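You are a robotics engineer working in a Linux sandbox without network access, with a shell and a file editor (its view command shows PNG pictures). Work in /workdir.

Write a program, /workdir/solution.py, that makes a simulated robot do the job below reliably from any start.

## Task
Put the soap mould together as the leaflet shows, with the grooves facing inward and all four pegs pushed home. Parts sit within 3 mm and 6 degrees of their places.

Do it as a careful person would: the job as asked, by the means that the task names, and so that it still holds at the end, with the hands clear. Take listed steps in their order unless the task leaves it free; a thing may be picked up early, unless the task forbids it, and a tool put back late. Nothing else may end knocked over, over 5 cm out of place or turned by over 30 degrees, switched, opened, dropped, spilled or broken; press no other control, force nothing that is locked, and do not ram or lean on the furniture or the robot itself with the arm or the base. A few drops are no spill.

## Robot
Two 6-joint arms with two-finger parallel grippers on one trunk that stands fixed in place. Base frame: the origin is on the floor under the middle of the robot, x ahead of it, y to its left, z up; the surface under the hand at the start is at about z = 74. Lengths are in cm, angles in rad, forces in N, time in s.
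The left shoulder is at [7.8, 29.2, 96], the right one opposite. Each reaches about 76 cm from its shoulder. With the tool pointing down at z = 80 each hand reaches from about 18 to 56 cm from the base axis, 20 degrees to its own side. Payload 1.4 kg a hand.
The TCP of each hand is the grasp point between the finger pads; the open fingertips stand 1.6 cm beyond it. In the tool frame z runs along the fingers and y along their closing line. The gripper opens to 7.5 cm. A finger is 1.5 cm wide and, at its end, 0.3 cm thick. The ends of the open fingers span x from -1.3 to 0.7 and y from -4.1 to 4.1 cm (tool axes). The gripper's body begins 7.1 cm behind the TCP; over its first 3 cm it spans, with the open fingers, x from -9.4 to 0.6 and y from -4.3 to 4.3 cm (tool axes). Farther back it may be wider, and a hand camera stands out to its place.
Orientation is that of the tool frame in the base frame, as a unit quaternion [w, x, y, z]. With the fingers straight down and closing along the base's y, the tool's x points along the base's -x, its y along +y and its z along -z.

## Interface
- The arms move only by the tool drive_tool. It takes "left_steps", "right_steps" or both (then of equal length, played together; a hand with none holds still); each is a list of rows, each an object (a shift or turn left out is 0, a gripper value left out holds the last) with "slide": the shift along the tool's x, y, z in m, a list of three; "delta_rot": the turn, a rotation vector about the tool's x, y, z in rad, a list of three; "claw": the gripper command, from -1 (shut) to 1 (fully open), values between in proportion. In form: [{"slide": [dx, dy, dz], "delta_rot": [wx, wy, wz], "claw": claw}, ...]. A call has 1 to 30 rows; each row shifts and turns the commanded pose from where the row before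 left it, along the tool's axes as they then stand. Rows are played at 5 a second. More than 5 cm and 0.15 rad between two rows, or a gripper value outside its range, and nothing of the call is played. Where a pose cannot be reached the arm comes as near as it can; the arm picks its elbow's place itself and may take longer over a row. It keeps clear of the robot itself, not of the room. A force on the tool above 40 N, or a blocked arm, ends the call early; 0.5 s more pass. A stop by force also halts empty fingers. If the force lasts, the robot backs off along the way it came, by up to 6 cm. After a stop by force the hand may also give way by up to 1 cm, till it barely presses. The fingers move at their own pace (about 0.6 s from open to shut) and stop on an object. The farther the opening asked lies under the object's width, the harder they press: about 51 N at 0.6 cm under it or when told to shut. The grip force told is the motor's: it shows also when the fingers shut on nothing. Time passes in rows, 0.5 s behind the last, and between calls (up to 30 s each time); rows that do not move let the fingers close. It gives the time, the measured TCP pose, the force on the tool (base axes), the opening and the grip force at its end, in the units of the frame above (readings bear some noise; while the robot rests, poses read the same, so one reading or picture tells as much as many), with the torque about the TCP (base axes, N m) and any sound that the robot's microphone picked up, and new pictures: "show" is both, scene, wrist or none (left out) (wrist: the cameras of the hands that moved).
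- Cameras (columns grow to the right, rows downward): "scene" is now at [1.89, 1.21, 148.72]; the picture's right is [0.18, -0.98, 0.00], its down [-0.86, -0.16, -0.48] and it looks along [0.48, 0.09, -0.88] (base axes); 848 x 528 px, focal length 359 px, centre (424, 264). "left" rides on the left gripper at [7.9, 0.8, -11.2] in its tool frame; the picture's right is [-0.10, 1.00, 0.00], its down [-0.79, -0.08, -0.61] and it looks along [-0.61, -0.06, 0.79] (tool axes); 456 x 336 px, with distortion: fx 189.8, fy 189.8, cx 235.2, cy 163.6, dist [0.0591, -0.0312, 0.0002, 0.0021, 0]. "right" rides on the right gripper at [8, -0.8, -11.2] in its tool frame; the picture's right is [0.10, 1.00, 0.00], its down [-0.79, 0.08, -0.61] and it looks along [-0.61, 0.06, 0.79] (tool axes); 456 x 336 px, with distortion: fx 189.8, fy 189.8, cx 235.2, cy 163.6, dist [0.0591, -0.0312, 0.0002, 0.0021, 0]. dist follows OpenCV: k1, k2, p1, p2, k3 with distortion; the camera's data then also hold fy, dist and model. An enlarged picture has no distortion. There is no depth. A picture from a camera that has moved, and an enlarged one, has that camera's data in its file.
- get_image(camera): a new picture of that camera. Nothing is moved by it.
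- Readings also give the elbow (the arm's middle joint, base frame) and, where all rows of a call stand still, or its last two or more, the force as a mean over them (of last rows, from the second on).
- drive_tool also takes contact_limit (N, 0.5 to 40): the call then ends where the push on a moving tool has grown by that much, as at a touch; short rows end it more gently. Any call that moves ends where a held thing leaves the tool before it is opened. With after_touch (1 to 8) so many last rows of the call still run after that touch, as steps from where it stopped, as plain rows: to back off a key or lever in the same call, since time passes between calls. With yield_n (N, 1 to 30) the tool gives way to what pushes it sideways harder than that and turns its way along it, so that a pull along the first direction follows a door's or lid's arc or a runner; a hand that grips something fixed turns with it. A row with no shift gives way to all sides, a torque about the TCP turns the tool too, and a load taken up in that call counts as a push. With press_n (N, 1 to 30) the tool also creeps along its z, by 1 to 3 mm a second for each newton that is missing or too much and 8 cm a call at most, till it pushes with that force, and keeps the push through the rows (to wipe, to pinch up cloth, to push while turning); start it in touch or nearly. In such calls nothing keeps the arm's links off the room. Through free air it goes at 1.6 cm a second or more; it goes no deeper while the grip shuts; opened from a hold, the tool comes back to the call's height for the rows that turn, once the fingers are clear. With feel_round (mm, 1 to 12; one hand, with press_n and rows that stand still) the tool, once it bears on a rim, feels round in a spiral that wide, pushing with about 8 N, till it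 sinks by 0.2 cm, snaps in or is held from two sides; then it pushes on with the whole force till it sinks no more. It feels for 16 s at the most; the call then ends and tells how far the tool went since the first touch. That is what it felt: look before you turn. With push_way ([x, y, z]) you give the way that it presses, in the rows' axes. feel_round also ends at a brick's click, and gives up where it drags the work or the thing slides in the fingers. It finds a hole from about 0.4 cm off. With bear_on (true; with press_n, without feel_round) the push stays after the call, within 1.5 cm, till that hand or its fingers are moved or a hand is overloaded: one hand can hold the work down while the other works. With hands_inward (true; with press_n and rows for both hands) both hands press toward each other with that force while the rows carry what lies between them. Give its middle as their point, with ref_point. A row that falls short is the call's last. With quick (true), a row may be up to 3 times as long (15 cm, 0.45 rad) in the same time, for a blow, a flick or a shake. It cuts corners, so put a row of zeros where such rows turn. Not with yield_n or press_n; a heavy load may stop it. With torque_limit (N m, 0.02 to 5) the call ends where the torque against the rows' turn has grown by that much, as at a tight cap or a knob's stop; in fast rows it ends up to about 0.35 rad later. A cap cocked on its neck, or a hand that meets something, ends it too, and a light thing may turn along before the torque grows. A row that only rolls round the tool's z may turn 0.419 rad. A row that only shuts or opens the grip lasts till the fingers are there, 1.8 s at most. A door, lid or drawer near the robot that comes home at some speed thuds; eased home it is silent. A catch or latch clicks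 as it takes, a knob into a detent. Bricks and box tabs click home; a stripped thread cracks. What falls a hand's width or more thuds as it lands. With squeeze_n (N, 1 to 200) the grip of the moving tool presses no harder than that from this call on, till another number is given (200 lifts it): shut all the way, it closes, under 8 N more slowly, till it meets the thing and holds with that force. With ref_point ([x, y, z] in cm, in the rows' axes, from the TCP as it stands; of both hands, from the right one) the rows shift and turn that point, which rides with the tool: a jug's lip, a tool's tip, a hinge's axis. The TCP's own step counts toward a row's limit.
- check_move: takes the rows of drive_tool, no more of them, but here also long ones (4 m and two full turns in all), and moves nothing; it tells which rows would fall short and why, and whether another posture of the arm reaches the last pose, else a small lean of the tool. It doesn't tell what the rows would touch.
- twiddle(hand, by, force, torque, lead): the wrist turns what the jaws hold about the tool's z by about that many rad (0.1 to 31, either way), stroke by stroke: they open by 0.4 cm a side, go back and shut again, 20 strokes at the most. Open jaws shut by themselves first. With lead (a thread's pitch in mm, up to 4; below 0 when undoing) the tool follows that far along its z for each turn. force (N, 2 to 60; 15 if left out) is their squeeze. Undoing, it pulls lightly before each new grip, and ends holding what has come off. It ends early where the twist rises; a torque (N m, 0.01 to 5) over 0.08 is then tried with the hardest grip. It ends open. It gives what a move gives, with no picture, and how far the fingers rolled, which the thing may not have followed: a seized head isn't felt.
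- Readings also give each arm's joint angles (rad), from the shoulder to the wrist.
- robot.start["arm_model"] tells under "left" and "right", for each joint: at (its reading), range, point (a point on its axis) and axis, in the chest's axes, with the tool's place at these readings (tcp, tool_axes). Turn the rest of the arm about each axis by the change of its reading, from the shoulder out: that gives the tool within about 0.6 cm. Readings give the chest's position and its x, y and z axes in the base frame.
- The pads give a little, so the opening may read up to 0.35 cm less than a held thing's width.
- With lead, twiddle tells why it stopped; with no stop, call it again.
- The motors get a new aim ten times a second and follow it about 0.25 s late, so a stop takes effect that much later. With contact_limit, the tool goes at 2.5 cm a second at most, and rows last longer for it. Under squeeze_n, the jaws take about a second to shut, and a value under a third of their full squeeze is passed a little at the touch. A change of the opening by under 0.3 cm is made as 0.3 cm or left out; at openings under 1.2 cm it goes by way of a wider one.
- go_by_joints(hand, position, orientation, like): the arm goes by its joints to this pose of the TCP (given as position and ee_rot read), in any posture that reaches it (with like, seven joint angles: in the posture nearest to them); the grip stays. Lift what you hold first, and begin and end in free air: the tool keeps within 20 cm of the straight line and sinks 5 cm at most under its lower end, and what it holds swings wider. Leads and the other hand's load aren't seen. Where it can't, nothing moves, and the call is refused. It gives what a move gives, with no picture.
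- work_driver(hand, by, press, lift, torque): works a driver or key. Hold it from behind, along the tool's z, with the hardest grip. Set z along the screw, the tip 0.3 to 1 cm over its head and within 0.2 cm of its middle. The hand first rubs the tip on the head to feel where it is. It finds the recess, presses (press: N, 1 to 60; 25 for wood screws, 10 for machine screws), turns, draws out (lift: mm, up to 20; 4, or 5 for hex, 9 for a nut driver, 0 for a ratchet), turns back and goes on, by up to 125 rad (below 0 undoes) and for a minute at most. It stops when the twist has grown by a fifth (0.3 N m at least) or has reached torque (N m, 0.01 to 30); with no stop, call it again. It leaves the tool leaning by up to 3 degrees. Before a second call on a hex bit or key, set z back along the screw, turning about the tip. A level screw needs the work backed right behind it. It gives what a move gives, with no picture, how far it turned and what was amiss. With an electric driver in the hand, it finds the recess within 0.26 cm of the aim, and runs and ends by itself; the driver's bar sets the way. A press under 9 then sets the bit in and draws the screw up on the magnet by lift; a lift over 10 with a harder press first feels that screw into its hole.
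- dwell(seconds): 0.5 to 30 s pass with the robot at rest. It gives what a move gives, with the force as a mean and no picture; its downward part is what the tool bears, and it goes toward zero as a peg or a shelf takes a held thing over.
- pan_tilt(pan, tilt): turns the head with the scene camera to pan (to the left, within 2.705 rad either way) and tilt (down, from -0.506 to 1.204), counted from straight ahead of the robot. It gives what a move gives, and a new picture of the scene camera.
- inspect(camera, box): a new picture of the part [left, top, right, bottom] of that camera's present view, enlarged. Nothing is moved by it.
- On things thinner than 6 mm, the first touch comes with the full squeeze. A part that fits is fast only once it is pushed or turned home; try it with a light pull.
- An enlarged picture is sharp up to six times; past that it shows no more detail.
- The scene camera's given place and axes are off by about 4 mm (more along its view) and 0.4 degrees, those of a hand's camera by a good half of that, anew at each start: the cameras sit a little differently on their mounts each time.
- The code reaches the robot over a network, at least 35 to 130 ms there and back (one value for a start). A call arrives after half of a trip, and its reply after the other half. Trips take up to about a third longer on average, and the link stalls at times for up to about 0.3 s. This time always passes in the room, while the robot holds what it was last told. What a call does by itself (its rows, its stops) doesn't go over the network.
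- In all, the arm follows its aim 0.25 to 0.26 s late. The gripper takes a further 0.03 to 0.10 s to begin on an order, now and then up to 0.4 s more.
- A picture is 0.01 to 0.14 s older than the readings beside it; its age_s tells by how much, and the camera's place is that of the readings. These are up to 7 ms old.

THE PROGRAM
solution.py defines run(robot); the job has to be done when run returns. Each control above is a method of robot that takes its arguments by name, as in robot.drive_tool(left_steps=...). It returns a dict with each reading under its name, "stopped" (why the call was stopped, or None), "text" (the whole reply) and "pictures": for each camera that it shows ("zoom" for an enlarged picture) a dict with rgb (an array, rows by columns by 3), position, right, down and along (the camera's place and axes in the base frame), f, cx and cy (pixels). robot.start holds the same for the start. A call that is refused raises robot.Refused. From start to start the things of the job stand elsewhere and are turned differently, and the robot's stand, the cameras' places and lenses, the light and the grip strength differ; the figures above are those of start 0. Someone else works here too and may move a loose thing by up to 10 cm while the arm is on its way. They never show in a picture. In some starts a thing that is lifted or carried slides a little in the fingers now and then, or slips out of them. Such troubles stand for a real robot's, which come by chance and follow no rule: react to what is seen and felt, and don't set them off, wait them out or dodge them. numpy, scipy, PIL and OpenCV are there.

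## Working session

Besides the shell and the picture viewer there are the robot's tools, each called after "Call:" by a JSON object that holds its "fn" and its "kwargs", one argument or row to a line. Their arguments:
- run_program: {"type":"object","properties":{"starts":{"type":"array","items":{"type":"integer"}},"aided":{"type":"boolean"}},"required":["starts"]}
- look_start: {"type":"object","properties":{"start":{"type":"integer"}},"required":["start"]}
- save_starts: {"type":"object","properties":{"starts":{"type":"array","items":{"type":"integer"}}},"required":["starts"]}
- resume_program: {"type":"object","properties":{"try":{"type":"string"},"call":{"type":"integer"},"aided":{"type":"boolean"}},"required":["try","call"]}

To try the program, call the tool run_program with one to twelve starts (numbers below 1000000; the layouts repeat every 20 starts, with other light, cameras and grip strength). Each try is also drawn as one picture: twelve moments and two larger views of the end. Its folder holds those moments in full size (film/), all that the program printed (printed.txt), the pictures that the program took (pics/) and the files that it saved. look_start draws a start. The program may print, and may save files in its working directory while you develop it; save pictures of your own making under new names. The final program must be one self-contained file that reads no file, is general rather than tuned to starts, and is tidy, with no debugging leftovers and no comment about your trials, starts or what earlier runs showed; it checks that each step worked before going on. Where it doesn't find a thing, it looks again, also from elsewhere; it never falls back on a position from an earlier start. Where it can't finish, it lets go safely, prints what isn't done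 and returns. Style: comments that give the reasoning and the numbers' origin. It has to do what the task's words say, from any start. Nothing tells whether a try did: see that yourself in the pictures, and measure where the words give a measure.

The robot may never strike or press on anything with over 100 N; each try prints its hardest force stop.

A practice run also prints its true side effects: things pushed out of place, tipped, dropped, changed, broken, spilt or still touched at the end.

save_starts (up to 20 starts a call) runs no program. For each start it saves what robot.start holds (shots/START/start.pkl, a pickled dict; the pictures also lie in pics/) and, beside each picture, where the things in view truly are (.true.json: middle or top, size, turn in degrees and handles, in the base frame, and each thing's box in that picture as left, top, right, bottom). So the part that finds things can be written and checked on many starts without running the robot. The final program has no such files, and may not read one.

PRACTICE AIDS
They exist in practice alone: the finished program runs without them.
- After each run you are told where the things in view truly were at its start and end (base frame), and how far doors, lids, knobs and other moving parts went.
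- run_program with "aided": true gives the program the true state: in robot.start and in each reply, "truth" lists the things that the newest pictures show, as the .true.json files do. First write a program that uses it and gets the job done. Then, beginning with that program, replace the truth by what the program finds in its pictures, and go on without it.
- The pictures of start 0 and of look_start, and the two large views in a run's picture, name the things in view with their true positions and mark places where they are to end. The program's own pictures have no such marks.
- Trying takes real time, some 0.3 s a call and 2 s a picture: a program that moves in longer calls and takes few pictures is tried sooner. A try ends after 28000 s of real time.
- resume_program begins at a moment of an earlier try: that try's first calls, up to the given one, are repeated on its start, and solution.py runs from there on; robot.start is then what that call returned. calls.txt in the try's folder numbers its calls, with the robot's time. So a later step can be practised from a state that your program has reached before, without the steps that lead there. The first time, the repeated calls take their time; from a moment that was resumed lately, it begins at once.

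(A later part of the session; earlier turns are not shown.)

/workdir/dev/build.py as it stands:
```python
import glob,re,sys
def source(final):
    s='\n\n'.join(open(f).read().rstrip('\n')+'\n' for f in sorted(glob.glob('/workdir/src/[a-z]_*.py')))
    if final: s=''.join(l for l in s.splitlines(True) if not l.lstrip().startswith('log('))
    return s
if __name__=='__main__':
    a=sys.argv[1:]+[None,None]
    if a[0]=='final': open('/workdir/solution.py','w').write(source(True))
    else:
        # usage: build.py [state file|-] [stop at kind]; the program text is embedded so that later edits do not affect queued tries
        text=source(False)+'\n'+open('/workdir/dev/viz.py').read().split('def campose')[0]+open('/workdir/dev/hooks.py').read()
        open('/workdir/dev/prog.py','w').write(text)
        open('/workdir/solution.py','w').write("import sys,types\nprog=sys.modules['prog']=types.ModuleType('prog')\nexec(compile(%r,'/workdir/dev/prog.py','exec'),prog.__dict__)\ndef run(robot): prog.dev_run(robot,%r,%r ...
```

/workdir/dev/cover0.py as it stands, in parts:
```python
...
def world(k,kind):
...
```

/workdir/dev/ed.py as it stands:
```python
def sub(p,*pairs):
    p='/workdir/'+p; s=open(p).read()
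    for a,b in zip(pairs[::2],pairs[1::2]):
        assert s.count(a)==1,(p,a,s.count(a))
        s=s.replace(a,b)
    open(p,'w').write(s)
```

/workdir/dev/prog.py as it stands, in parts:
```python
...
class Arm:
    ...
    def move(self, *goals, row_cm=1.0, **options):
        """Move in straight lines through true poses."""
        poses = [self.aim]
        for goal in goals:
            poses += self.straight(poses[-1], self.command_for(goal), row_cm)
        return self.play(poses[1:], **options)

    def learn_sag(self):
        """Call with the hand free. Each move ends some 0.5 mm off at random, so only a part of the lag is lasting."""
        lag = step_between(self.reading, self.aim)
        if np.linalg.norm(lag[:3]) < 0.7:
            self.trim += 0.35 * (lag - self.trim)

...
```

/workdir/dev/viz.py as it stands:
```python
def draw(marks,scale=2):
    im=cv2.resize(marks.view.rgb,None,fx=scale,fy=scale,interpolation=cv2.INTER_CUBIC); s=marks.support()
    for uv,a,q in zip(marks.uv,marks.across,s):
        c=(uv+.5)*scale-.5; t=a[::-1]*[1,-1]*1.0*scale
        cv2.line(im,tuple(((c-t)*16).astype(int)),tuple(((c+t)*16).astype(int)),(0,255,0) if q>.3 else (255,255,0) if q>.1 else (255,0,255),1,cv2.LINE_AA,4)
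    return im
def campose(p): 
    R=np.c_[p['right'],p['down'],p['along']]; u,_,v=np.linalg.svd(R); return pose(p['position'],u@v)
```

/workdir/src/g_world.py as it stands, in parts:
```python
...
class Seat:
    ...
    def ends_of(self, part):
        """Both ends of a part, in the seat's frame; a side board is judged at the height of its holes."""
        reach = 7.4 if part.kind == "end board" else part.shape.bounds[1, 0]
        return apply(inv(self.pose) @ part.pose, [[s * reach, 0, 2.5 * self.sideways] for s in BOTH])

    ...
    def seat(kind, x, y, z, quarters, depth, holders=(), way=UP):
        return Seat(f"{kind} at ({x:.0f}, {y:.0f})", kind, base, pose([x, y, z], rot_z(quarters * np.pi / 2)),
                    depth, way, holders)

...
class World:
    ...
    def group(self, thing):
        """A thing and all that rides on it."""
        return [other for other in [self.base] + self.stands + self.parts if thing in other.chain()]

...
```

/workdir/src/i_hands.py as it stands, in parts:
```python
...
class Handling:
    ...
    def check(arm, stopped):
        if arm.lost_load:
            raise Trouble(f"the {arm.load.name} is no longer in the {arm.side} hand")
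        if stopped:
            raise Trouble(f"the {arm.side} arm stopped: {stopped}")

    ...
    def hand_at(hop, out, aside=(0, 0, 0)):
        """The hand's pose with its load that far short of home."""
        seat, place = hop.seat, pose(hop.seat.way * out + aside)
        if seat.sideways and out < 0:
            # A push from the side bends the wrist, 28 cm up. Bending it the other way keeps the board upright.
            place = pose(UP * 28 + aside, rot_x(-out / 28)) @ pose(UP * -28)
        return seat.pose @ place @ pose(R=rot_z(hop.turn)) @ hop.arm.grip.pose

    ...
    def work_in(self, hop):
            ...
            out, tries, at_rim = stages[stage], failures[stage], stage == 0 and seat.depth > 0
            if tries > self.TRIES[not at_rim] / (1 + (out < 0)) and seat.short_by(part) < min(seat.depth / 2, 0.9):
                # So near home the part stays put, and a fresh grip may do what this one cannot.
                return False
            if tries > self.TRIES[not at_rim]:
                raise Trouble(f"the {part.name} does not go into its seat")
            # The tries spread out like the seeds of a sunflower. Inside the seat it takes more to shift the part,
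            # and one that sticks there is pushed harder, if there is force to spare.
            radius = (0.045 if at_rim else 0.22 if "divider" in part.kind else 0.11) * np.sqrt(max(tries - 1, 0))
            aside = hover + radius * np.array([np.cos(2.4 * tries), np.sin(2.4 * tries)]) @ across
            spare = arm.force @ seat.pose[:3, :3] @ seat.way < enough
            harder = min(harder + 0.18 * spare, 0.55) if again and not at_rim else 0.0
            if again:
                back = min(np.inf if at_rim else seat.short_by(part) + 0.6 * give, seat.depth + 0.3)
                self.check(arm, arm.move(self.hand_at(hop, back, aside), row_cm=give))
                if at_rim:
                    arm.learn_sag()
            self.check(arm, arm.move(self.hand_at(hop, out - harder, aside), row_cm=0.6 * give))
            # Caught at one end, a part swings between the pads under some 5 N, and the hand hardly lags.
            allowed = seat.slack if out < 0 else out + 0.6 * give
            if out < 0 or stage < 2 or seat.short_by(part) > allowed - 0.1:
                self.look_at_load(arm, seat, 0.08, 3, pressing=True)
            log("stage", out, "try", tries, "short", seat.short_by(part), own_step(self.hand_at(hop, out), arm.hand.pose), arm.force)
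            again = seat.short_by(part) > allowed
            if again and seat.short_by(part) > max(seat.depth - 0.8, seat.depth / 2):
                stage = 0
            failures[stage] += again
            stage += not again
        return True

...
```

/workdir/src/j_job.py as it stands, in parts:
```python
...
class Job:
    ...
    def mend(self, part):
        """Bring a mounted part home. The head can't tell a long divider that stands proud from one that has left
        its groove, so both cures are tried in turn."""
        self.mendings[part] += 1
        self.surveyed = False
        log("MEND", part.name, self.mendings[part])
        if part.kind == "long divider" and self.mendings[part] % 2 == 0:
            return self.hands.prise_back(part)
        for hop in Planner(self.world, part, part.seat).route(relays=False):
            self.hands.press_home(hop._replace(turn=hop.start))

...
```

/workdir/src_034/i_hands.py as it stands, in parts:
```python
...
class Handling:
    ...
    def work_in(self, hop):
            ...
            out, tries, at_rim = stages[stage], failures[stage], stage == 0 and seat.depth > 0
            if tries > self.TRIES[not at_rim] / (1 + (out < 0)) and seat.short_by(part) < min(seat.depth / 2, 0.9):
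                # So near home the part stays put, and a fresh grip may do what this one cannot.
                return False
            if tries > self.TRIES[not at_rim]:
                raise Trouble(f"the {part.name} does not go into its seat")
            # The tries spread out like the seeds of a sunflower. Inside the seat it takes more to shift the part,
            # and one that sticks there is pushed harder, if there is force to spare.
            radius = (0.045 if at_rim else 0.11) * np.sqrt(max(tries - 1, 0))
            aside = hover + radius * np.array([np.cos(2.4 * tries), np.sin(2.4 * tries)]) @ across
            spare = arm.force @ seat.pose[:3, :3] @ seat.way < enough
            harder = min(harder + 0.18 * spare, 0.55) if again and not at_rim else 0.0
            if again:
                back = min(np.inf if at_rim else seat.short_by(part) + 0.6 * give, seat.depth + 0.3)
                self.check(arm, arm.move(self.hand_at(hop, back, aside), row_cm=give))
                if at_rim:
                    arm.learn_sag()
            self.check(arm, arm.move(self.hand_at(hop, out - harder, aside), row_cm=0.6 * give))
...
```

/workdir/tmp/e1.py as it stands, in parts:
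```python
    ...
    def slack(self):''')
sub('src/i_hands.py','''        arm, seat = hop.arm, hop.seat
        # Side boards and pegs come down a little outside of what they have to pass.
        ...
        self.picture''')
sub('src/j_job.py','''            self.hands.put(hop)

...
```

Call:
{"fn": "resume_program", "kwargs": {
  "try": "046_start6021",
  "call": 728
}}

```text
start 6021: the program ran to its end; ended at 927 s after 371 calls; force stops 0; side effects: none; picture: runs/049_start6021/film.png
truly, at the start (base frame, cm): soap mould base middle [37.5, 6.3, 74.9], turned -93.0 degrees; mould end board middle [43.4, -14.6, 77.6], turned -97.0 degrees; mould side board middle [40.3, 26.2, 76.5], turned 1.0 degrees; long divider middle [35.1, 36.5, 77.1], turned -7.0 degrees; top batten middle [53.1, 6.2, 74.6], turned -89.0 degrees; mould end board middle [39.4, -22.1, 77.6], turned 90.0 degrees; mould side board middle [40.6, 29.9, 76.5], turned -2.0 degrees; long divider middle [35.6, 40.6, 77.1], turned -7.0 degrees; top batten middle [53.6, 50.7, 74.6], turned -178.0 degrees; short divider middle [36.9, -29.6, 77.1], turned -83.0 degrees; mould peg middle [51.8, -28.5, 78.2], turned -77.0 degrees; short divider middle [37.3, -33.3, 77.1], turned -83.0 degrees; mould peg middle [52.7, -32.1, 78.2], turned -77.0 degrees; short divider middle [37.8, -37.0, 77.1], turned -83.0 degrees; mould peg middle [53.5, -35.7, 78.2], turned -77.0 degrees; short divider middle [38.2, -40.7, 77.1], turned -83.0 degrees
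truly, at the end (base frame, cm): soap mould base middle [37.7, 6.4, 74.9], turned -94.0 degrees; mould end board middle [36.9, -6.5, 78.8], turned -94.0 degrees; mould side board middle [45.8, 5.8, 78.3], turned -93.0 degrees; long divider middle [40.3, 6.2, 78.3], turned -94.0 degrees; top batten middle [32.6, 6.7, 81.4], turned -93.0 degrees; mould end board middle [38.5, 19.3, 78.8], turned 86.0 degrees; mould side board middle [29.5, 6.9, 78.3], turned 87.0 degrees; long divider middle [35.2, 6.5, 78.3], turned -94.0 degrees; top batten middle [42.8, 6.0, 81.4], turned 86.0 degrees; short divider middle [37.6, 3.9, 78.3], turned -94.0 degrees; mould peg middle [27.6, -5.9, 79.5], turned 101.0 degrees; short divider middle [37.3, -1.0, 78.3], turned -94.0 degrees; mould peg middle [46.2, -7.2, 79.5], turned 41.0 degrees; short divider middle [37.9, 8.8, 78.3], turned -94.0 degrees; mould peg middle [29.1, 19.8, 79.5], turned 72.0 degrees; short divider middle [38.1, 13.7, 78.3], turned -94.0 degrees
Trouble: the batten 2 is not where it was
```

```bash
cd /workdir && grep -v "   move\|  look\|STATE\|in seat\|fallen\|examined .*board\|examined peg\|try 0" runs/049_start6021/log.txt | cut -c1-150 | head -70
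```

```text
   1 MEND long divider 2 1
  11 weak 0.28 452
  12 weak 0.27 452
  12 weak 0.27 452
  29 wide 0.18 0.43 196 [ 0.17 -0.03  0.49 | 0.2  3.4 -0.5] look 5
  51 let go long divider 2 [ 0.10 -0.02 -0.00 | 1.4  0.3  0.4]
  68 examined long divider 1 0.42 1156 0.27 [-0.05  0.00  0.19 |-0.4  0.4 -0.1]
  68 examined long divider 2 0.42 1158 1.41 [-0.09 -0.10  0.79 |-1.2  2.9  0.7]
  68 examined short divider 1 0.48 371 0.19 [ 0.01 -0.04  0.15 | 0.1 -0.3 -0.0]
  68 MEND long divider 2 2
 121 examined long divider 1 0.42 1154 0.21 [-0.06  0.00  0.15 |-0.4  0.3 -0.1]
 121 examined long divider 2 0.43 1135 0.31 [ 0.03 -0.01  0.23 |-0.4  0.4 -0.1]
 121 examined short divider 1 0.47 383 0.09 [ 0.02 -0.05  0.07 |-0.0 -0.1 -0.0]
 121 MEND long divider 2 3
 168 let go long divider 2 [-0.02 -0.02  0.06 |-0.3 -0.1 -0.0]
 187 examined long divider 1 0.42 1154 0.23 [-0.07  0.00  0.15 |-0.4  0.4 -0.1]
 187 examined long divider 2 0.42 1145 0.14 [-0.04 -0.02  0.14 |-0.3 -0.0 -0.0]
 187 examined short divider 1 0.47 385 0.08 [ 0.02 -0.04  0.06 |-0.0 -0.1  0.1]
 188 HOP short divider 2 right at 0, heading 0, pitch 20 -> short divider at (2, 0) 4.29 1
 289 let go short divider 2 [-0.07 -0.01  0.02 | 0.1 -0.2 -0.1]
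 289 HOP short divider 3 right at 0, heading 0, pitch 10 -> short divider at (-7, 0) 4.00 1
 384 let go short divider 3 [-0.04  0.00  0.01 |-0.2 -0.1 -0.1]
 384 HOP short divider 4 right at 0, heading 0, pitch 10 -> short divider at (-2, 0) 4.00 1
 475 let go short divider 4 [-0.04  0.01  0.01 |-0.3 -0.1 -0.1]
 492 examined long divider 1 0.40 1033 0.15 [-0.06 -0.02  0.14 |-0.4  0.0  0.0]
 492 examined long divider 2 0.41 1026 0.16 [-0.04 -0.02  0.15 |-0.3  0.0  0.0]
 492 examined short divider 1 0.46 386 0.07 [ 0.02 -0.04  0.05 |-0.0 -0.2 -0.1]
 492 examined short divider 2 0.47 392 0.19 [-0.01  0.01  0.14 | 0.0 -0.4 -0.3]
 492 examined short divider 3 0.26 232 0.13 [ 0.00  0.02  0.11 |-0.3 -0.2 -0.3]
 492 examined short divider 4 0.63 243 0.14 [-0.01  0.01  0.10 |-0.2 -0.2 -0.1]
 493 HOP batten 1 left at 0, heading 0, pitch 20 -> batten at (0, -5) 4.16 1
 518 weak 0.29 391
 519 weak 0.29 391
 520 weak 0.29 391
 568 let go batten 1 [-0.04 -0.04  0.04 |-0.5 -0.1 -0.1]
 568 HOP batten 2 left at 0, heading 0, pitch 25 -> batten at (0, 5) 4.59 1
 576 missing batten 2 0.01 181 look 59
 576 TROUBLE the batten 2 is not where it was 
 589 search batten 2 0.82 False [55.78 11.07 74.00] 89.62 0.00
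 597 examined long divider 1 0.40 1003 0.15 [-0.06 -0.03  0.13 |-0.4  0.1  0.0]
 597 examined long divider 2 0.42 1000 0.16 [-0.04 -0.03  0.16 |-0.3  0.0  0.0]
 597 examined short divider 1 0.46 339 0.12 [ 0.01 -0.04  0.10 |-0.1 -0.2 -0.1]
 597 examined short divider 2 0.48 346 0.24 [-0.01  0.01  0.18 | 0.0 -0.5 -0.2]
 598 examined short divider 3 0.24 207 0.18 [-0.00  0.01  0.15 |-0.2 -0.2 -0.2]
 598 examined short divider 4 0.62 219 0.19 [-0.01  0.01  0.14 |-0.2 -0.3 -0.0]
 598 examined batten 1 0.46 528 0.15 [-0.03 -0.03  0.09 |-0.5 -0.2 -0.0]
 598 HOP batten 2 left at 0, heading 0, pitch 30 -> batten at (0, 5) 5.51 1
 608 weak 0.22 349
 608 weak 0.22 349
 609 weak 0.22 350
 632 weak 0.29 240
 633 weak 0.29 239
 634 weak 0.29 239
 680 let go batten 2 [-0.01 -0.05  0.05 |-0.2 -0.1  0.1]
 698 examined long divider 1 0.40 1005 0.15 [-0.06 -0.03  0.14 |-0.4  0.1  0.0]
 698 examined long divider 2 0.44 802 0.13 [-0.03 -0.01  0.12 | 0.1  0.0  0.1]
 698 examined short divider 1 0.41 260 0.12 [ 0.01 -0.04  0.09 |-0.0 -0.2 -0.0]
 698 examined short divider 2 0.44 259 0.24 [-0.01  0.01  0.18 | 0.0 -0.4 -0.2]
 698 examined short divider 3 0.21 169 0.17 [-0.01  0.01  0.14 |-0.2 -0.2 -0.2]
 698 examined short divider 4 0.56 177 0.18 [-0.01  0.01  0.14 |-0.2 -0.3 -0.0]
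 698 examined batten 1 0.45 529 0.17 [-0.03 -0.02  0.10 |-0.5 -0.3 -0.0]
 698 examined batten 2 0.36 633 0.17 [-0.00 -0.03  0.15 |-0.3  0.1  0.1]
 698 END 1099 peak MB 306
```

```bash
cd /workdir && cat > dev/e.py <<'EOF'
from ed import sub
sub('src/j_job.py','''        if part.kind == "long divider" and self.mendings[part] % 2 == 0:
''','''        if part.kind == "long divider" and self.mendings[part] % 2 == 0 and np.ptp(part.seat.ends_of(part)[:, 2]) > 0.4:
''')
EOF
cd dev; python e.py; cd ..; grep "STATE\|TROUBLE\|HOP short\|let go short\|SET" runs/043_start6022/log.txt | awk '/short divider/' | cut -c1-120 | head -30; grep -n "TROUBLE" runs/043_start5002/log.txt runs/043_start5005/log.txt| cut -c1-140
```

```text
1422 STATE 605 open ['short divider at (-7, 0)'] 4
1444 STATE 617 open ['short divider at (-7, 0)'] 4
1444 STATE 617 open ['short divider at (-7, 0)'] 4
1445 HOP short divider 1 right at 0, heading 0, pitch 40 -> short divider at (7, 0) 6.09 1
1556 let go short divider 1 [ 0.02 -0.01  0.01 | 0.5 -0.0 -0.1]
1556 STATE 673 open ['short divider at (-7, 0)'] 3
1557 HOP short divider 2 right at 1, heading 0, pitch 25 -> short divider at (2, 0) 4.43 1
1785 TROUBLE the short divider 2 does not go into its seat 
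1785 STATE 752 open ['short divider at (-7, 0)'] 3
1814 STATE 764 open ['short divider at (-7, 0)'] 3
1814 HOP short divider 2 right at 1, heading 0, pitch 25 -> short divider at (2, 0) 5.29 1
2068 TROUBLE the short divider 2 does not go into its seat 
2068 STATE 851 open ['short divider at (-7, 0)'] 3
2092 STATE 863 open ['short divider at (-7, 0)'] 3
2092 SET DOWN short divider 2 short rack at -6
2132 let go short divider 2 [ 0.23 -0.01  0.00 |-0.1  0.0 -0.2]
2132 STATE 893 open ['short divider at (-7, 0)'] 3
2148 STATE 904 open ['short divider at (-7, 0)'] 3
2148 STATE 904 open ['short divider at (-7, 0)'] 3
2148 HOP short divider 2 right at 0, heading 0, pitch 25 -> short divider at (2, 0) 4.44 1
2380 TROUBLE the short divider 2 does not go into its seat 
2380 STATE 983 open ['short divider at (-7, 0)'] 3
2404 STATE 995 open ['short divider at (-7, 0)'] 3
2404 HOP short divider 2 right at 0, heading 0, pitch 25 -> short divider at (2, 0) 5.25 1
2620 TROUBLE the short divider 2 does not go into its seat 
2620 STATE 1064 open ['short divider at (-7, 0)'] 3
2645 STATE 1076 open ['short divider at (-7, 0)'] 3
2645 SET DOWN short divider 2 short rack at -6
2688 let go short divider 2 [ 0.11  0.03 -0.00 |-0.3  0.0 -0.2]
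2688 STATE 1106 open ['short divider at (-7, 0)'] 3
runs/043_start5002/log.txt:269: 854 TROUBLE the peg 1 is no longer in the right hand 
runs/043_start5002/log.txt:337:1014 TROUBLE the peg 2 is no longer in the right hand 
runs/043_start5002/log.txt:463:1320 TROUBLE the peg 3 is no longer in the right hand 
runs/043_start5002/log.txt:499:1376 TROUBLE the fingers closed to 0.0 cm on the peg 3 
runs/043_start5002/log.txt:662:1715 TROUBLE the fingers closed to 0.0 cm on the peg 3 
runs/043_start5002/log.txt:694:1760 TROUBLE the fingers closed to 0.0 cm on the peg 3 grep: runs/043_start5005/log.txt: No such file or directory
```

```bash
cd /workdir && python dev/build.py runs/043_start6022/state_673.pkl batten
```

```text
(no output)
```

Call:
{"fn": "resume_program", "kwargs": {
  "try": "043_start6022",
  "call": 673
}}

```text
start 6022: the program ran to its end; ended at 1068 s after 539 calls; force stops 0; side effects: none; picture: runs/050_start6022/film.png
truly, at the start (base frame, cm): soap mould base middle [40.4, 4.1, 74.9], turned 77.0 degrees; mould end board middle [62.0, -29.3, 77.6], turned 173.0 degrees; mould side board middle [45.9, 25.9, 76.5], turned 0.0 degrees; long divider middle [50.8, 45.0, 77.1], turned -1.0 degrees; top batten middle [59.7, 4.0, 74.6], turned 93.0 degrees; mould end board middle [44.6, -43.7, 77.6], turned -59.0 degrees; mould side board middle [44.0, 32.7, 76.5], turned 13.0 degrees; long divider middle [50.9, 49.2, 77.1], turned -1.0 degrees; top batten middle [51.7, 63.6, 74.6], turned 156.0 degrees; short divider middle [39.9, -18.2, 77.1], turned -87.0 degrees; mould peg middle [55.9, -18.3, 78.2], turned -102.0 degrees; short divider middle [40.1, -21.9, 77.1], turned -87.0 degrees; mould peg middle [55.1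, -21.9, 78.2], turned -102.0 degrees; short divider middle [40.3, -25.6, 77.1], turned -87.0 degrees; mould peg middle [54.3, -25.5, 78.2], turned -102.0 degrees; short divider middle [40.5, -29.3, 77.1], turned -87.0 degrees
truly, at the end (base frame, cm): soap mould base middle [40.4, 4.1, 74.9], turned 77.0 degrees; mould end board middle [37.5, -8.4, 78.8], turned -104.0 degrees; mould side board middle [32.6, 6.1, 78.3], turned 76.0 degrees; long divider middle [43.0, 3.6, 78.3], turned -103.0 degrees; top batten middle [55.5, 4.0, 74.6], turned 80.0 degrees; mould end board middle [43.5, 16.7, 78.8], turned 76.0 degrees; mould side board middle [48.5, 2.2, 78.3], turned -103.0 degrees; long divider middle [38.1, 4.8, 78.3], turned -103.0 degrees; top batten middle [51.7, 63.6, 74.6], turned 156.0 degrees; short divider middle [38.9, -2.9, 78.3], turned -104.0 degrees; mould peg middle [28.4, -6.2, 79.5], turned -28.0 degrees; short divider middle [40.0, 1.8, 78.3], turned -104.0 degrees; mould peg middle [46.6, -10.5, 79.5], turned -179.0 degrees; short divider middle [41.1, 6.5, 78.3], turned -104.0 degrees; mould peg middle [34.5, 18.9, 79.5], turned 31.0 degrees; short divider middle [42.2, 11.3, 78.3], turned -104.0 degrees
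Trouble: the short divider 2 does not go into its seat
Trouble: the short divider 2 does not go into its seat
Trouble: the short divider 2 does not go into its seat
stopped on purpose
```

```bash
cd /workdir && grep -v "   move\|  look\|STATE\|in seat\|fallen\|examined" runs/050_start6022/log.txt | cut -c1-130 | head -50
```

```text
 889 HOP short divider 2 right at 1, heading 0, pitch 25 -> short divider at (2, 0) 4.43 1
 937 stage 4.45 try 0 short 4.65 [-0.03 -0.06 -0.19 |-0.2  0.1 -0.1] [0.40 0.00 0.30]
 949 stage 3.59 try 0 short 3.74 [-0.00 -0.05 -0.15 |-0.0 -0.1  0.0] [0.30 0.50 1.20]
 958 stage 2.73 try 0 short 2.85 [-0.00 -0.01 -0.13 | 0.1  0.0 -0.0] [-0.90 -0.10 0.50]
 969 stage 1.88 try 0 short 2.92 [-0.39 -0.09 -0.92 |-0.4  0.4 -0.6] [-1.00 1.20 13.10]
 991 stage 1.88 try 1 short 2.97 [-0.36 -0.08 -1.01 |-0.6  0.2 -0.5] [-0.70 -1.10 16.50]
1010 stage 1.88 try 2 short 2.99 [-0.38 -0.06 -1.04 | 0.3 -0.1 -0.6] [-3.50 -2.90 19.50]
1032 stage 1.88 try 3 short 2.97 [-0.41 -0.11 -0.99 |-0.5 -0.1 -0.7] [-3.20 -1.00 22.80]
1058 stage 1.88 try 4 short 3.01 [-0.46 -0.05 -1.02 | 0.1 -0.1 -0.7] [-5.00 -0.50 25.70]
1084 stage 1.88 try 5 short 3.09 [-0.43 -0.04 -1.10 | 0.2 -0.3 -0.5] [-3.70 -2.70 23.60]
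1107 stage 1.88 try 6 short 3.01 [-0.43 -0.09 -1.02 |-0.7 -0.2 -0.3] [-5.50 -1.00 24.30]
1116 TROUBLE the short divider 2 does not go into its seat 
1143 HOP short divider 2 right at 1, heading 0, pitch 25 -> short divider at (2, 0) 5.23 1
1187 stage 4.45 try 0 short 4.55 [-0.14 -0.06 -0.04 | 0.0  0.0 -0.2] [-0.10 0.30 0.20]
1199 stage 3.59 try 0 short 3.61 [-0.05 -0.06  0.04 | 0.1  0.3 -0.3] [2.00 0.30 -0.70]
1207 stage 2.73 try 0 short 2.81 [-0.07 -0.05 -0.01 | 0.1  0.3 -0.3] [-1.00 -0.40 1.00]
1216 stage 1.88 try 0 short 2.87 [-0.47 -0.02 -0.82 | 0.1 -0.4 -0.5] [0.00 1.60 10.50]
1232 stage 1.88 try 1 short 2.90 [-0.45 -0.03 -0.86 |-0.2 -0.4 -0.4] [-2.90 -2.50 16.40]
1254 stage 1.88 try 2 short 2.87 [-0.45  0.01 -0.86 | 0.1 -0.1 -0.6] [-3.30 -1.10 20.30]
1277 stage 1.88 try 3 short 2.89 [-0.46 -0.07 -0.89 |-0.5 -0.1 -0.2] [-3.00 0.20 20.20]
1299 stage 1.88 try 4 short 2.87 [-0.44 -0.01 -0.89 | 0.2  0.0 -0.8] [-7.90 -0.10 20.40]
1322 stage 1.88 try 5 short 2.94 [-0.45  0.02 -0.91 | 0.3 -0.3 -0.5] [-2.80 -1.00 20.30]
1341 stage 1.88 try 6 short 2.86 [-0.45 -0.13 -0.86 |-0.7  0.1 -0.2] [-5.70 -0.60 19.60]
1352 TROUBLE the short divider 2 does not go into its seat 
1380 SET DOWN short divider 2 short rack at -6
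1411 stage 0.80 try 0 short 0.80 [-0.06 -0.03  0.03 | 0.0 -0.0 -0.0] [-0.50 0.20 0.10]
1419 stage -0.33 try 0 short 0.08 [-0.37 -0.05 -0.19 |-0.0 -0.4 -0.0] [-4.60 0.60 13.80]
1426 let go short divider 2 [ 0.31 -0.06  0.00 |-0.2  0.0  0.1]
1441 HOP short divider 2 right at 0, heading 0, pitch 25 -> short divider at (2, 0) 4.45 1
1489 stage 4.45 try 0 short 4.52 [-0.03 -0.02 -0.02 | 0.1  0.3 -0.3] [-1.00 -0.80 -0.20]
1498 stage 3.59 try 0 short 3.58 [-0.00 -0.05  0.02 |-0.1 -0.1 -0.3] [0.40 0.70 -0.10]
1505 stage 2.73 try 0 short 2.83 [-0.03 -0.05 -0.06 |-0.1 -0.2 -0.4] [-0.30 0.40 0.80]
1515 stage 1.88 try 0 short 2.77 [-0.36 -0.01 -0.82 |-0.2  0.0 -0.3] [0.00 0.30 11.30]
1533 stage 1.88 try 1 short 2.81 [-0.40 -0.02 -0.83 |-0.1  0.1 -0.3] [-1.20 -1.30 14.30]
1554 stage 1.88 try 2 short 2.82 [-0.37  0.02 -0.82 | 0.0  0.3 -0.7] [-1.00 -0.30 18.30]
1575 stage 1.88 try 3 short 2.89 [-0.42 -0.09 -0.87 |-0.6  0.4 -0.3] [-1.80 -1.10 20.80]
1597 stage 1.88 try 4 short 2.89 [-0.41  0.02 -0.92 | 0.2 -0.0 -0.8] [-4.50 0.20 24.10]
1620 stage 1.88 try 5 short 2.89 [-0.42  0.07 -0.89 | 0.6 -0.2 -0.8] [-3.60 -1.00 24.10]
1644 stage 1.88 try 6 short 2.94 [-0.42 -0.06 -0.95 |-1.0 -0.2 -0.2] [-4.40 -1.10 22.80]
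1656 TROUBLE the short divider 2 does not go into its seat 
1682 HOP short divider 2 right at 0, heading 0, pitch 25 -> short divider at (2, 0) 5.21 1
1725 stage 4.45 try 0 short 5.23 [-0.24  0.10 -0.52 | 0.1 -1.4 -0.6] [-3.00 -2.10 4.00]
1745 stage 4.45 try 1 short 4.43 [ 0.02 -0.02  0.05 | 0.2  0.2 -0.3] [-0.30 -1.00 0.10]
1758 stage 3.59 try 0 short 3.50 [ 0.05  0.01  0.09 |-0.2  0.0 -0.2] [0.10 1.10 1.20]
1766 stage 2.73 try 0 short 2.89 [-0.06  0.02 -0.14 |-0.2 -0.1 -0.2] [0.10 0.50 -0.10]
1776 stage 1.88 try 0 short 2.85 [-0.41  0.02 -0.86 |-0.3 -0.2 -0.4] [-3.20 -3.10 10.40]
1798 stage 1.88 try 1 short 2.91 [-0.43  0.06 -0.87 |-0.2 -0.5 -0.2] [-3.60 -2.20 15.80]
1823 stage 1.88 try 2 short 2.90 [-0.42  0.07 -0.89 | 0.3 -0.3 -0.6] [-2.90 -0.60 20.40]
1840 stage 1.88 try 3 short 1.68 [ 0.27 -0.01  0.11 |-0.0 -0.1  0.1] [-1.10 -0.70 0.40]
1845 stage 1.02 try 0 short 1.05 [ 0.08 -0.00 -0.06 | 0.4  0.2 -0.4] [-2.30 -1.70 -0.60]
```

```bash
cd /workdir && cat > dev/e.py <<'EOF'
from ed import sub
sub('src/i_hands.py',
'''            radius = (0.045 if at_rim else 0.22 if "divider" in part.kind else 0.11) * np.sqrt(max(tries - 1, 0))
''','''            radius = (0.045 if at_rim else 0.11) * np.sqrt(max(tries - 1, 0))
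''',
'''                if at_rim:
                    arm.learn_sag()
''','''                if at_rim:
                    arm.learn_sag()
                elif part.kind == "short divider":
                    # The slots that it crosses may lie at the very end of its play, so it is wiggled down, with 2 to 3 N.
                    stroke = 0.7 + 0.1 * tries
                    zigzag = [self.hand_at(hop, at, [0, (-1) ** k * stroke, 0])
                              for k, at in enumerate(np.arange(min(back, out + 0.9), out, -0.1))]
                    self.check(arm, arm.move(*zigzag))
''')
EOF
cd dev; python e.py; cd ..; grep -n "zigzag" src/i_hands.py; cat >> dev/hooks.py <<'EOF'
_log0=log
def log(*a):
    if len(a)==1 and isinstance(a[0],Job) and _STOP[0] and _STOP[0].isdigit() and len(a[0].world.group(a[0].world.base))>int(_STOP[0]): raise _Stop
    _log0(*a)
EOF
python dev/build.py runs/043_start6022/state_673.pkl 12
```

```text
420:                    zigzag = [self.hand_at(hop, at, [0, (-1) ** k * stroke, 0])
422:                    self.check(arm, arm.move(*zigzag))
```

Call:
{"fn": "resume_program", "kwargs": {
  "try": "043_start6022",
  "call": 673
}}

```text
start 6022: the program ran to its end; ended at 800 s after 207 calls; force stops 0; side effects: none; picture: runs/051_start6022/film.png
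truly, at the start (base frame, cm): soap mould base middle [40.4, 4.1, 74.9], turned 77.0 degrees; mould end board middle [62.0, -29.3, 77.6], turned 173.0 degrees; mould side board middle [45.9, 25.9, 76.5], turned 0.0 degrees; long divider middle [50.8, 45.0, 77.1], turned -1.0 degrees; top batten middle [59.7, 4.0, 74.6], turned 93.0 degrees; mould end board middle [44.6, -43.7, 77.6], turned -59.0 degrees; mould side board middle [44.0, 32.7, 76.5], turned 13.0 degrees; long divider middle [50.9, 49.2, 77.1], turned -1.0 degrees; top batten middle [51.7, 63.6, 74.6], turned 156.0 degrees; short divider middle [39.9, -18.2, 77.1], turned -87.0 degrees; mould peg middle [55.9, -18.3, 78.2], turned -102.0 degrees; short divider middle [40.1, -21.9, 77.1], turned -87.0 degrees; mould peg middle [55.1, -21.9, 78.2], turned -102.0 degrees; short divider middle [40.3, -25.6, 77.1], turned -87.0 degrees; mould peg middle [54.3, -25.5, 78.2], turned -102.0 degrees; short divider middle [40.5, -29.3, 77.1], turned -87.0 degrees
truly, at the end (base frame, cm): soap mould base middle [40.1, 4.0, 74.9], turned 77.0 degrees; mould end board middle [37.1, -8.5, 78.8], turned -104.0 degrees; mould side board middle [32.1, 5.9, 78.3], turned 77.0 degrees; long divider middle [42.6, 3.3, 78.3], turned -103.0 degrees; top batten middle [55.5, 4.0, 74.6], turned 80.0 degrees; mould end board middle [43.1, 16.6, 78.8], turned 77.0 degrees; mould side board middle [48.0, 2.1, 78.3], turned -103.0 degrees; long divider middle [37.6, 4.5, 78.3], turned -103.0 degrees; top batten middle [51.7, 63.6, 74.6], turned 156.0 degrees; short divider middle [39.9, -18.2, 77.1], turned -87.0 degrees; mould peg middle [28.0, -6.3, 79.5], turned -29.0 degrees; short divider middle [40.1, -21.9, 77.1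], turned -87.0 degrees; mould peg middle [46.2, -10.7, 79.5], turned -161.0 degrees; short divider middle [40.8, 6.3, 78.4], turned -103.0 degrees; mould peg middle [34.0, 18.8, 79.5], turned 31.0 degrees; short divider middle [41.8, 11.1, 78.3], turned -104.0 degrees
stopped on purpose
```

```bash
cd /workdir && grep -v "  look\|STATE\|in seat\|fallen\|examined" runs/051_start6022/log.txt | cut -c1-130 | tail -n +12 | head -40
```

```text
  49    move r 2 gap 0.40 by [0.20 -0.29 0.06] lag [-0.12  0.24  0.07 | 0.4  0.0  0.4] F [0, 1, 3] 
  53    move r 4 gap 0.40 by [0.11 -0.28 -0.97] lag [-0.13  0.23  0.77 | 0.6 -0.2  0.4] F [0, 1, 14] 
  57 stage 4.45 try 1 short 5.34 [-0.32  0.09 -0.83 |-0.8 -0.0  0.1] [0.50 1.00 13.70]
  63    move r 2 gap 0.40 by [0.18 -0.22 -0.00] lag [ 0.00  0.25  0.14 | 0.2 -0.0  0.3] F [-3, -3, 2] 
  67    move r 4 gap 0.41 by [-0.05 -0.27 -1.06] lag [ 0.36  0.13  0.61 |-0.2 -1.3  0.0] F [-2, 1, 8] 
  71 stage 4.45 try 2 short 5.49 [-0.54  0.07 -0.38 | 0.3 -3.2 -0.0] [-2.10 1.10 7.50]
  78    move r 2 gap 0.40 by [-0.32 -0.22 0.25] lag [ 0.19  0.15  0.14 |-0.1 -1.1  0.1] F [-2, -2, 0] 
  82    move r 4 gap 0.41 by [-0.30 -0.12 -1.04] lag [ 0.43  0.12  0.70 |-0.0 -1.7 -0.1] F [-2, 1, 8] 
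  86 stage 4.45 try 3 short 5.39 [-0.61  0.01 -0.41 |-0.1 -2.2  0.4] [-1.60 1.20 7.50]
  93    move r 2 gap 0.40 by [-0.34 -0.10 0.17] lag [ 0.28  0.14  0.13 | 0.1 -1.0 -0.2] F [-1, -2, 2] 
  98    move r 4 gap 0.41 by [-0.38 -0.11 -1.01] lag [ 0.45  0.09  0.61 |-0.3 -1.6 -0.2] F [-5, -3, 7] 
 102 stage 4.45 try 4 short 5.47 [-0.57  0.02 -0.39 | 0.4 -3.1  0.3] [-4.60 -2.90 6.90]
 110    move r 2 gap 0.40 by [-0.58 -0.03 0.18] lag [ 0.42  0.13  0.18 |-0.2 -1.5 -0.3] F [-2, -3, 2] 
 114    move r 4 gap 0.41 by [-0.53 -0.10 -1.06] lag [ 0.58  0.06  0.64 |-0.5 -2.0 -0.3] F [-3, -4, 6] 
 118 stage 4.45 try 5 short 5.38 [-0.45  0.02 -0.38 | 0.3 -2.9  0.1] [-3.30 -3.60 6.40]
 124    move r 2 gap 0.41 by [-0.52 -0.20 0.21] lag [ 0.22  0.21  0.30 | 0.1 -1.2 -0.1] F [0, 2, 6] 
 129    move r 4 gap 0.41 by [-0.23 -0.22 -1.21] lag [ 0.23  0.17  0.45 | 0.0 -1.3 -0.2] F [-5, -3, 6] 
 133 stage 4.45 try 6 short 5.41 [-0.00 -0.08 -0.26 |-0.1 -4.7 -0.0] [-4.60 -3.00 6.40]
 139    move r 2 gap 0.41 by [-0.10 -0.05 0.38] lag [ 0.31  0.08  0.28 |-0.5 -1.2  0.0] F [-3, -3, 3] 
 142    move r 4 gap 0.41 by [-0.34 -0.04 -1.17] lag [ 0.16  0.06  0.46 |-0.3 -0.8 -0.0] F [0, 3, 7] 
 146 stage 4.45 try 7 short 5.37 [ 0.03 -0.02 -0.14 | 0.3 -5.2 -0.1] [0.00 3.20 6.80]
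 153    move r 2 gap 0.41 by [-0.34 -0.17 0.46] lag [ 0.35  0.15  0.22 |-0.2 -1.5  0.0] F [0, 0, 2] 
 157    move r 4 gap 0.41 by [-0.39 -0.14 -1.07] lag [ 0.36  0.13  0.54 |-0.2 -1.6  0.0] F [-1, 0, 7] 
 160 stage 4.45 try 8 short 5.26 [-0.07 -0.01 -0.31 | 0.0 -3.3  0.2] [-0.80 0.00 7.10]
 167    move r 2 gap 0.41 by [-0.24 -0.23 0.30] lag [ 0.27  0.19  0.29 | 0.2 -1.1 -0.1] F [3, 2, 5] 
 171    move r 4 gap 0.41 by [-0.26 -0.19 -1.17] lag [ 0.17  0.18  0.42 | 0.1 -0.7 -0.1] F [-2, -1, 7] 
 174 stage 4.45 try 9 short 5.09 [ 0.09 -0.08 -0.09 |-0.2 -3.7 -0.3] [-2.20 -0.60 6.90]
 181    move r 2 gap 0.41 by [-0.34 -0.10 0.45] lag [ 0.39  0.14 -0.00 | 0.1 -1.4 -0.2] F [-1, -2, 1] 
 185    move r 3 gap 0.41 by [-0.33 -0.03 -0.72] lag [ 0.55  0.18  0.56 | 0.3 -2.0  0.3] F [-2, -2, 6] 
 189 stage 4.45 try 10 short 5.23 [-0.17  0.09 -0.26 |-0.1 -3.5 -0.0] [-2.50 -2.50 6.50]
 196    move r 2 gap 0.41 by [-0.95 -0.67 0.27] lag [ 0.73  0.39  0.04 | 0.6 -2.3  0.1] F [2, 1, 4] 
 200    move r 4 gap 0.43 by [-0.59 -0.24 -0.83] lag [ 0.42  0.29  0.37 | 0.5 -1.9  0.1] F [1, 2, 6] 
 204 stage 4.45 try 11 short 5.13 [ 0.09 -0.14 -0.02 |-1.0 -4.3 -0.5] [0.90 2.00 6.50]
 213    move r 3 gap 0.41 by [-1.21 -1.05 0.24] lag [ 0.83  0.77 -0.27 | 1.6 -2.7  0.1] F [3, 3, 0] 
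 218    move r 3 gap 0.41 by [-0.69 -0.63 -0.51] lag [ 0.69  0.65 -0.17 | 1.4 -2.4  0.3] F [-1, 0, 0] 
 223 stage 4.45 try 12 short 4.28 [-0.09 -0.29  0.83 |-1.6 -4.5 -0.6] [-0.60 -0.10 -0.40]
 232    move r 4 gap 0.41 by [-1.34 -0.86 -0.51] lag [ 1.33  0.89 -0.30 | 2.1 -4.1  0.4] F [0, -1, 0] 
 236 stage 3.59 try 0 short 3.33 [-0.24 -0.30  0.78 |-2.7 -3.7 -0.8] [0.30 -1.10 -0.50]
 244    move r 4 gap 0.41 by [-1.56 -0.89 -0.51] lag [ 1.55  0.93  0.22 | 2.2 -4.7  0.2] F [1, 0, 6] 
 244 stage 2.73 try 0 short 2.92 [-0.14 -0.26  0.22 |-2.9 -2.8 -0.9] [0.80 0.50 6.10]
```

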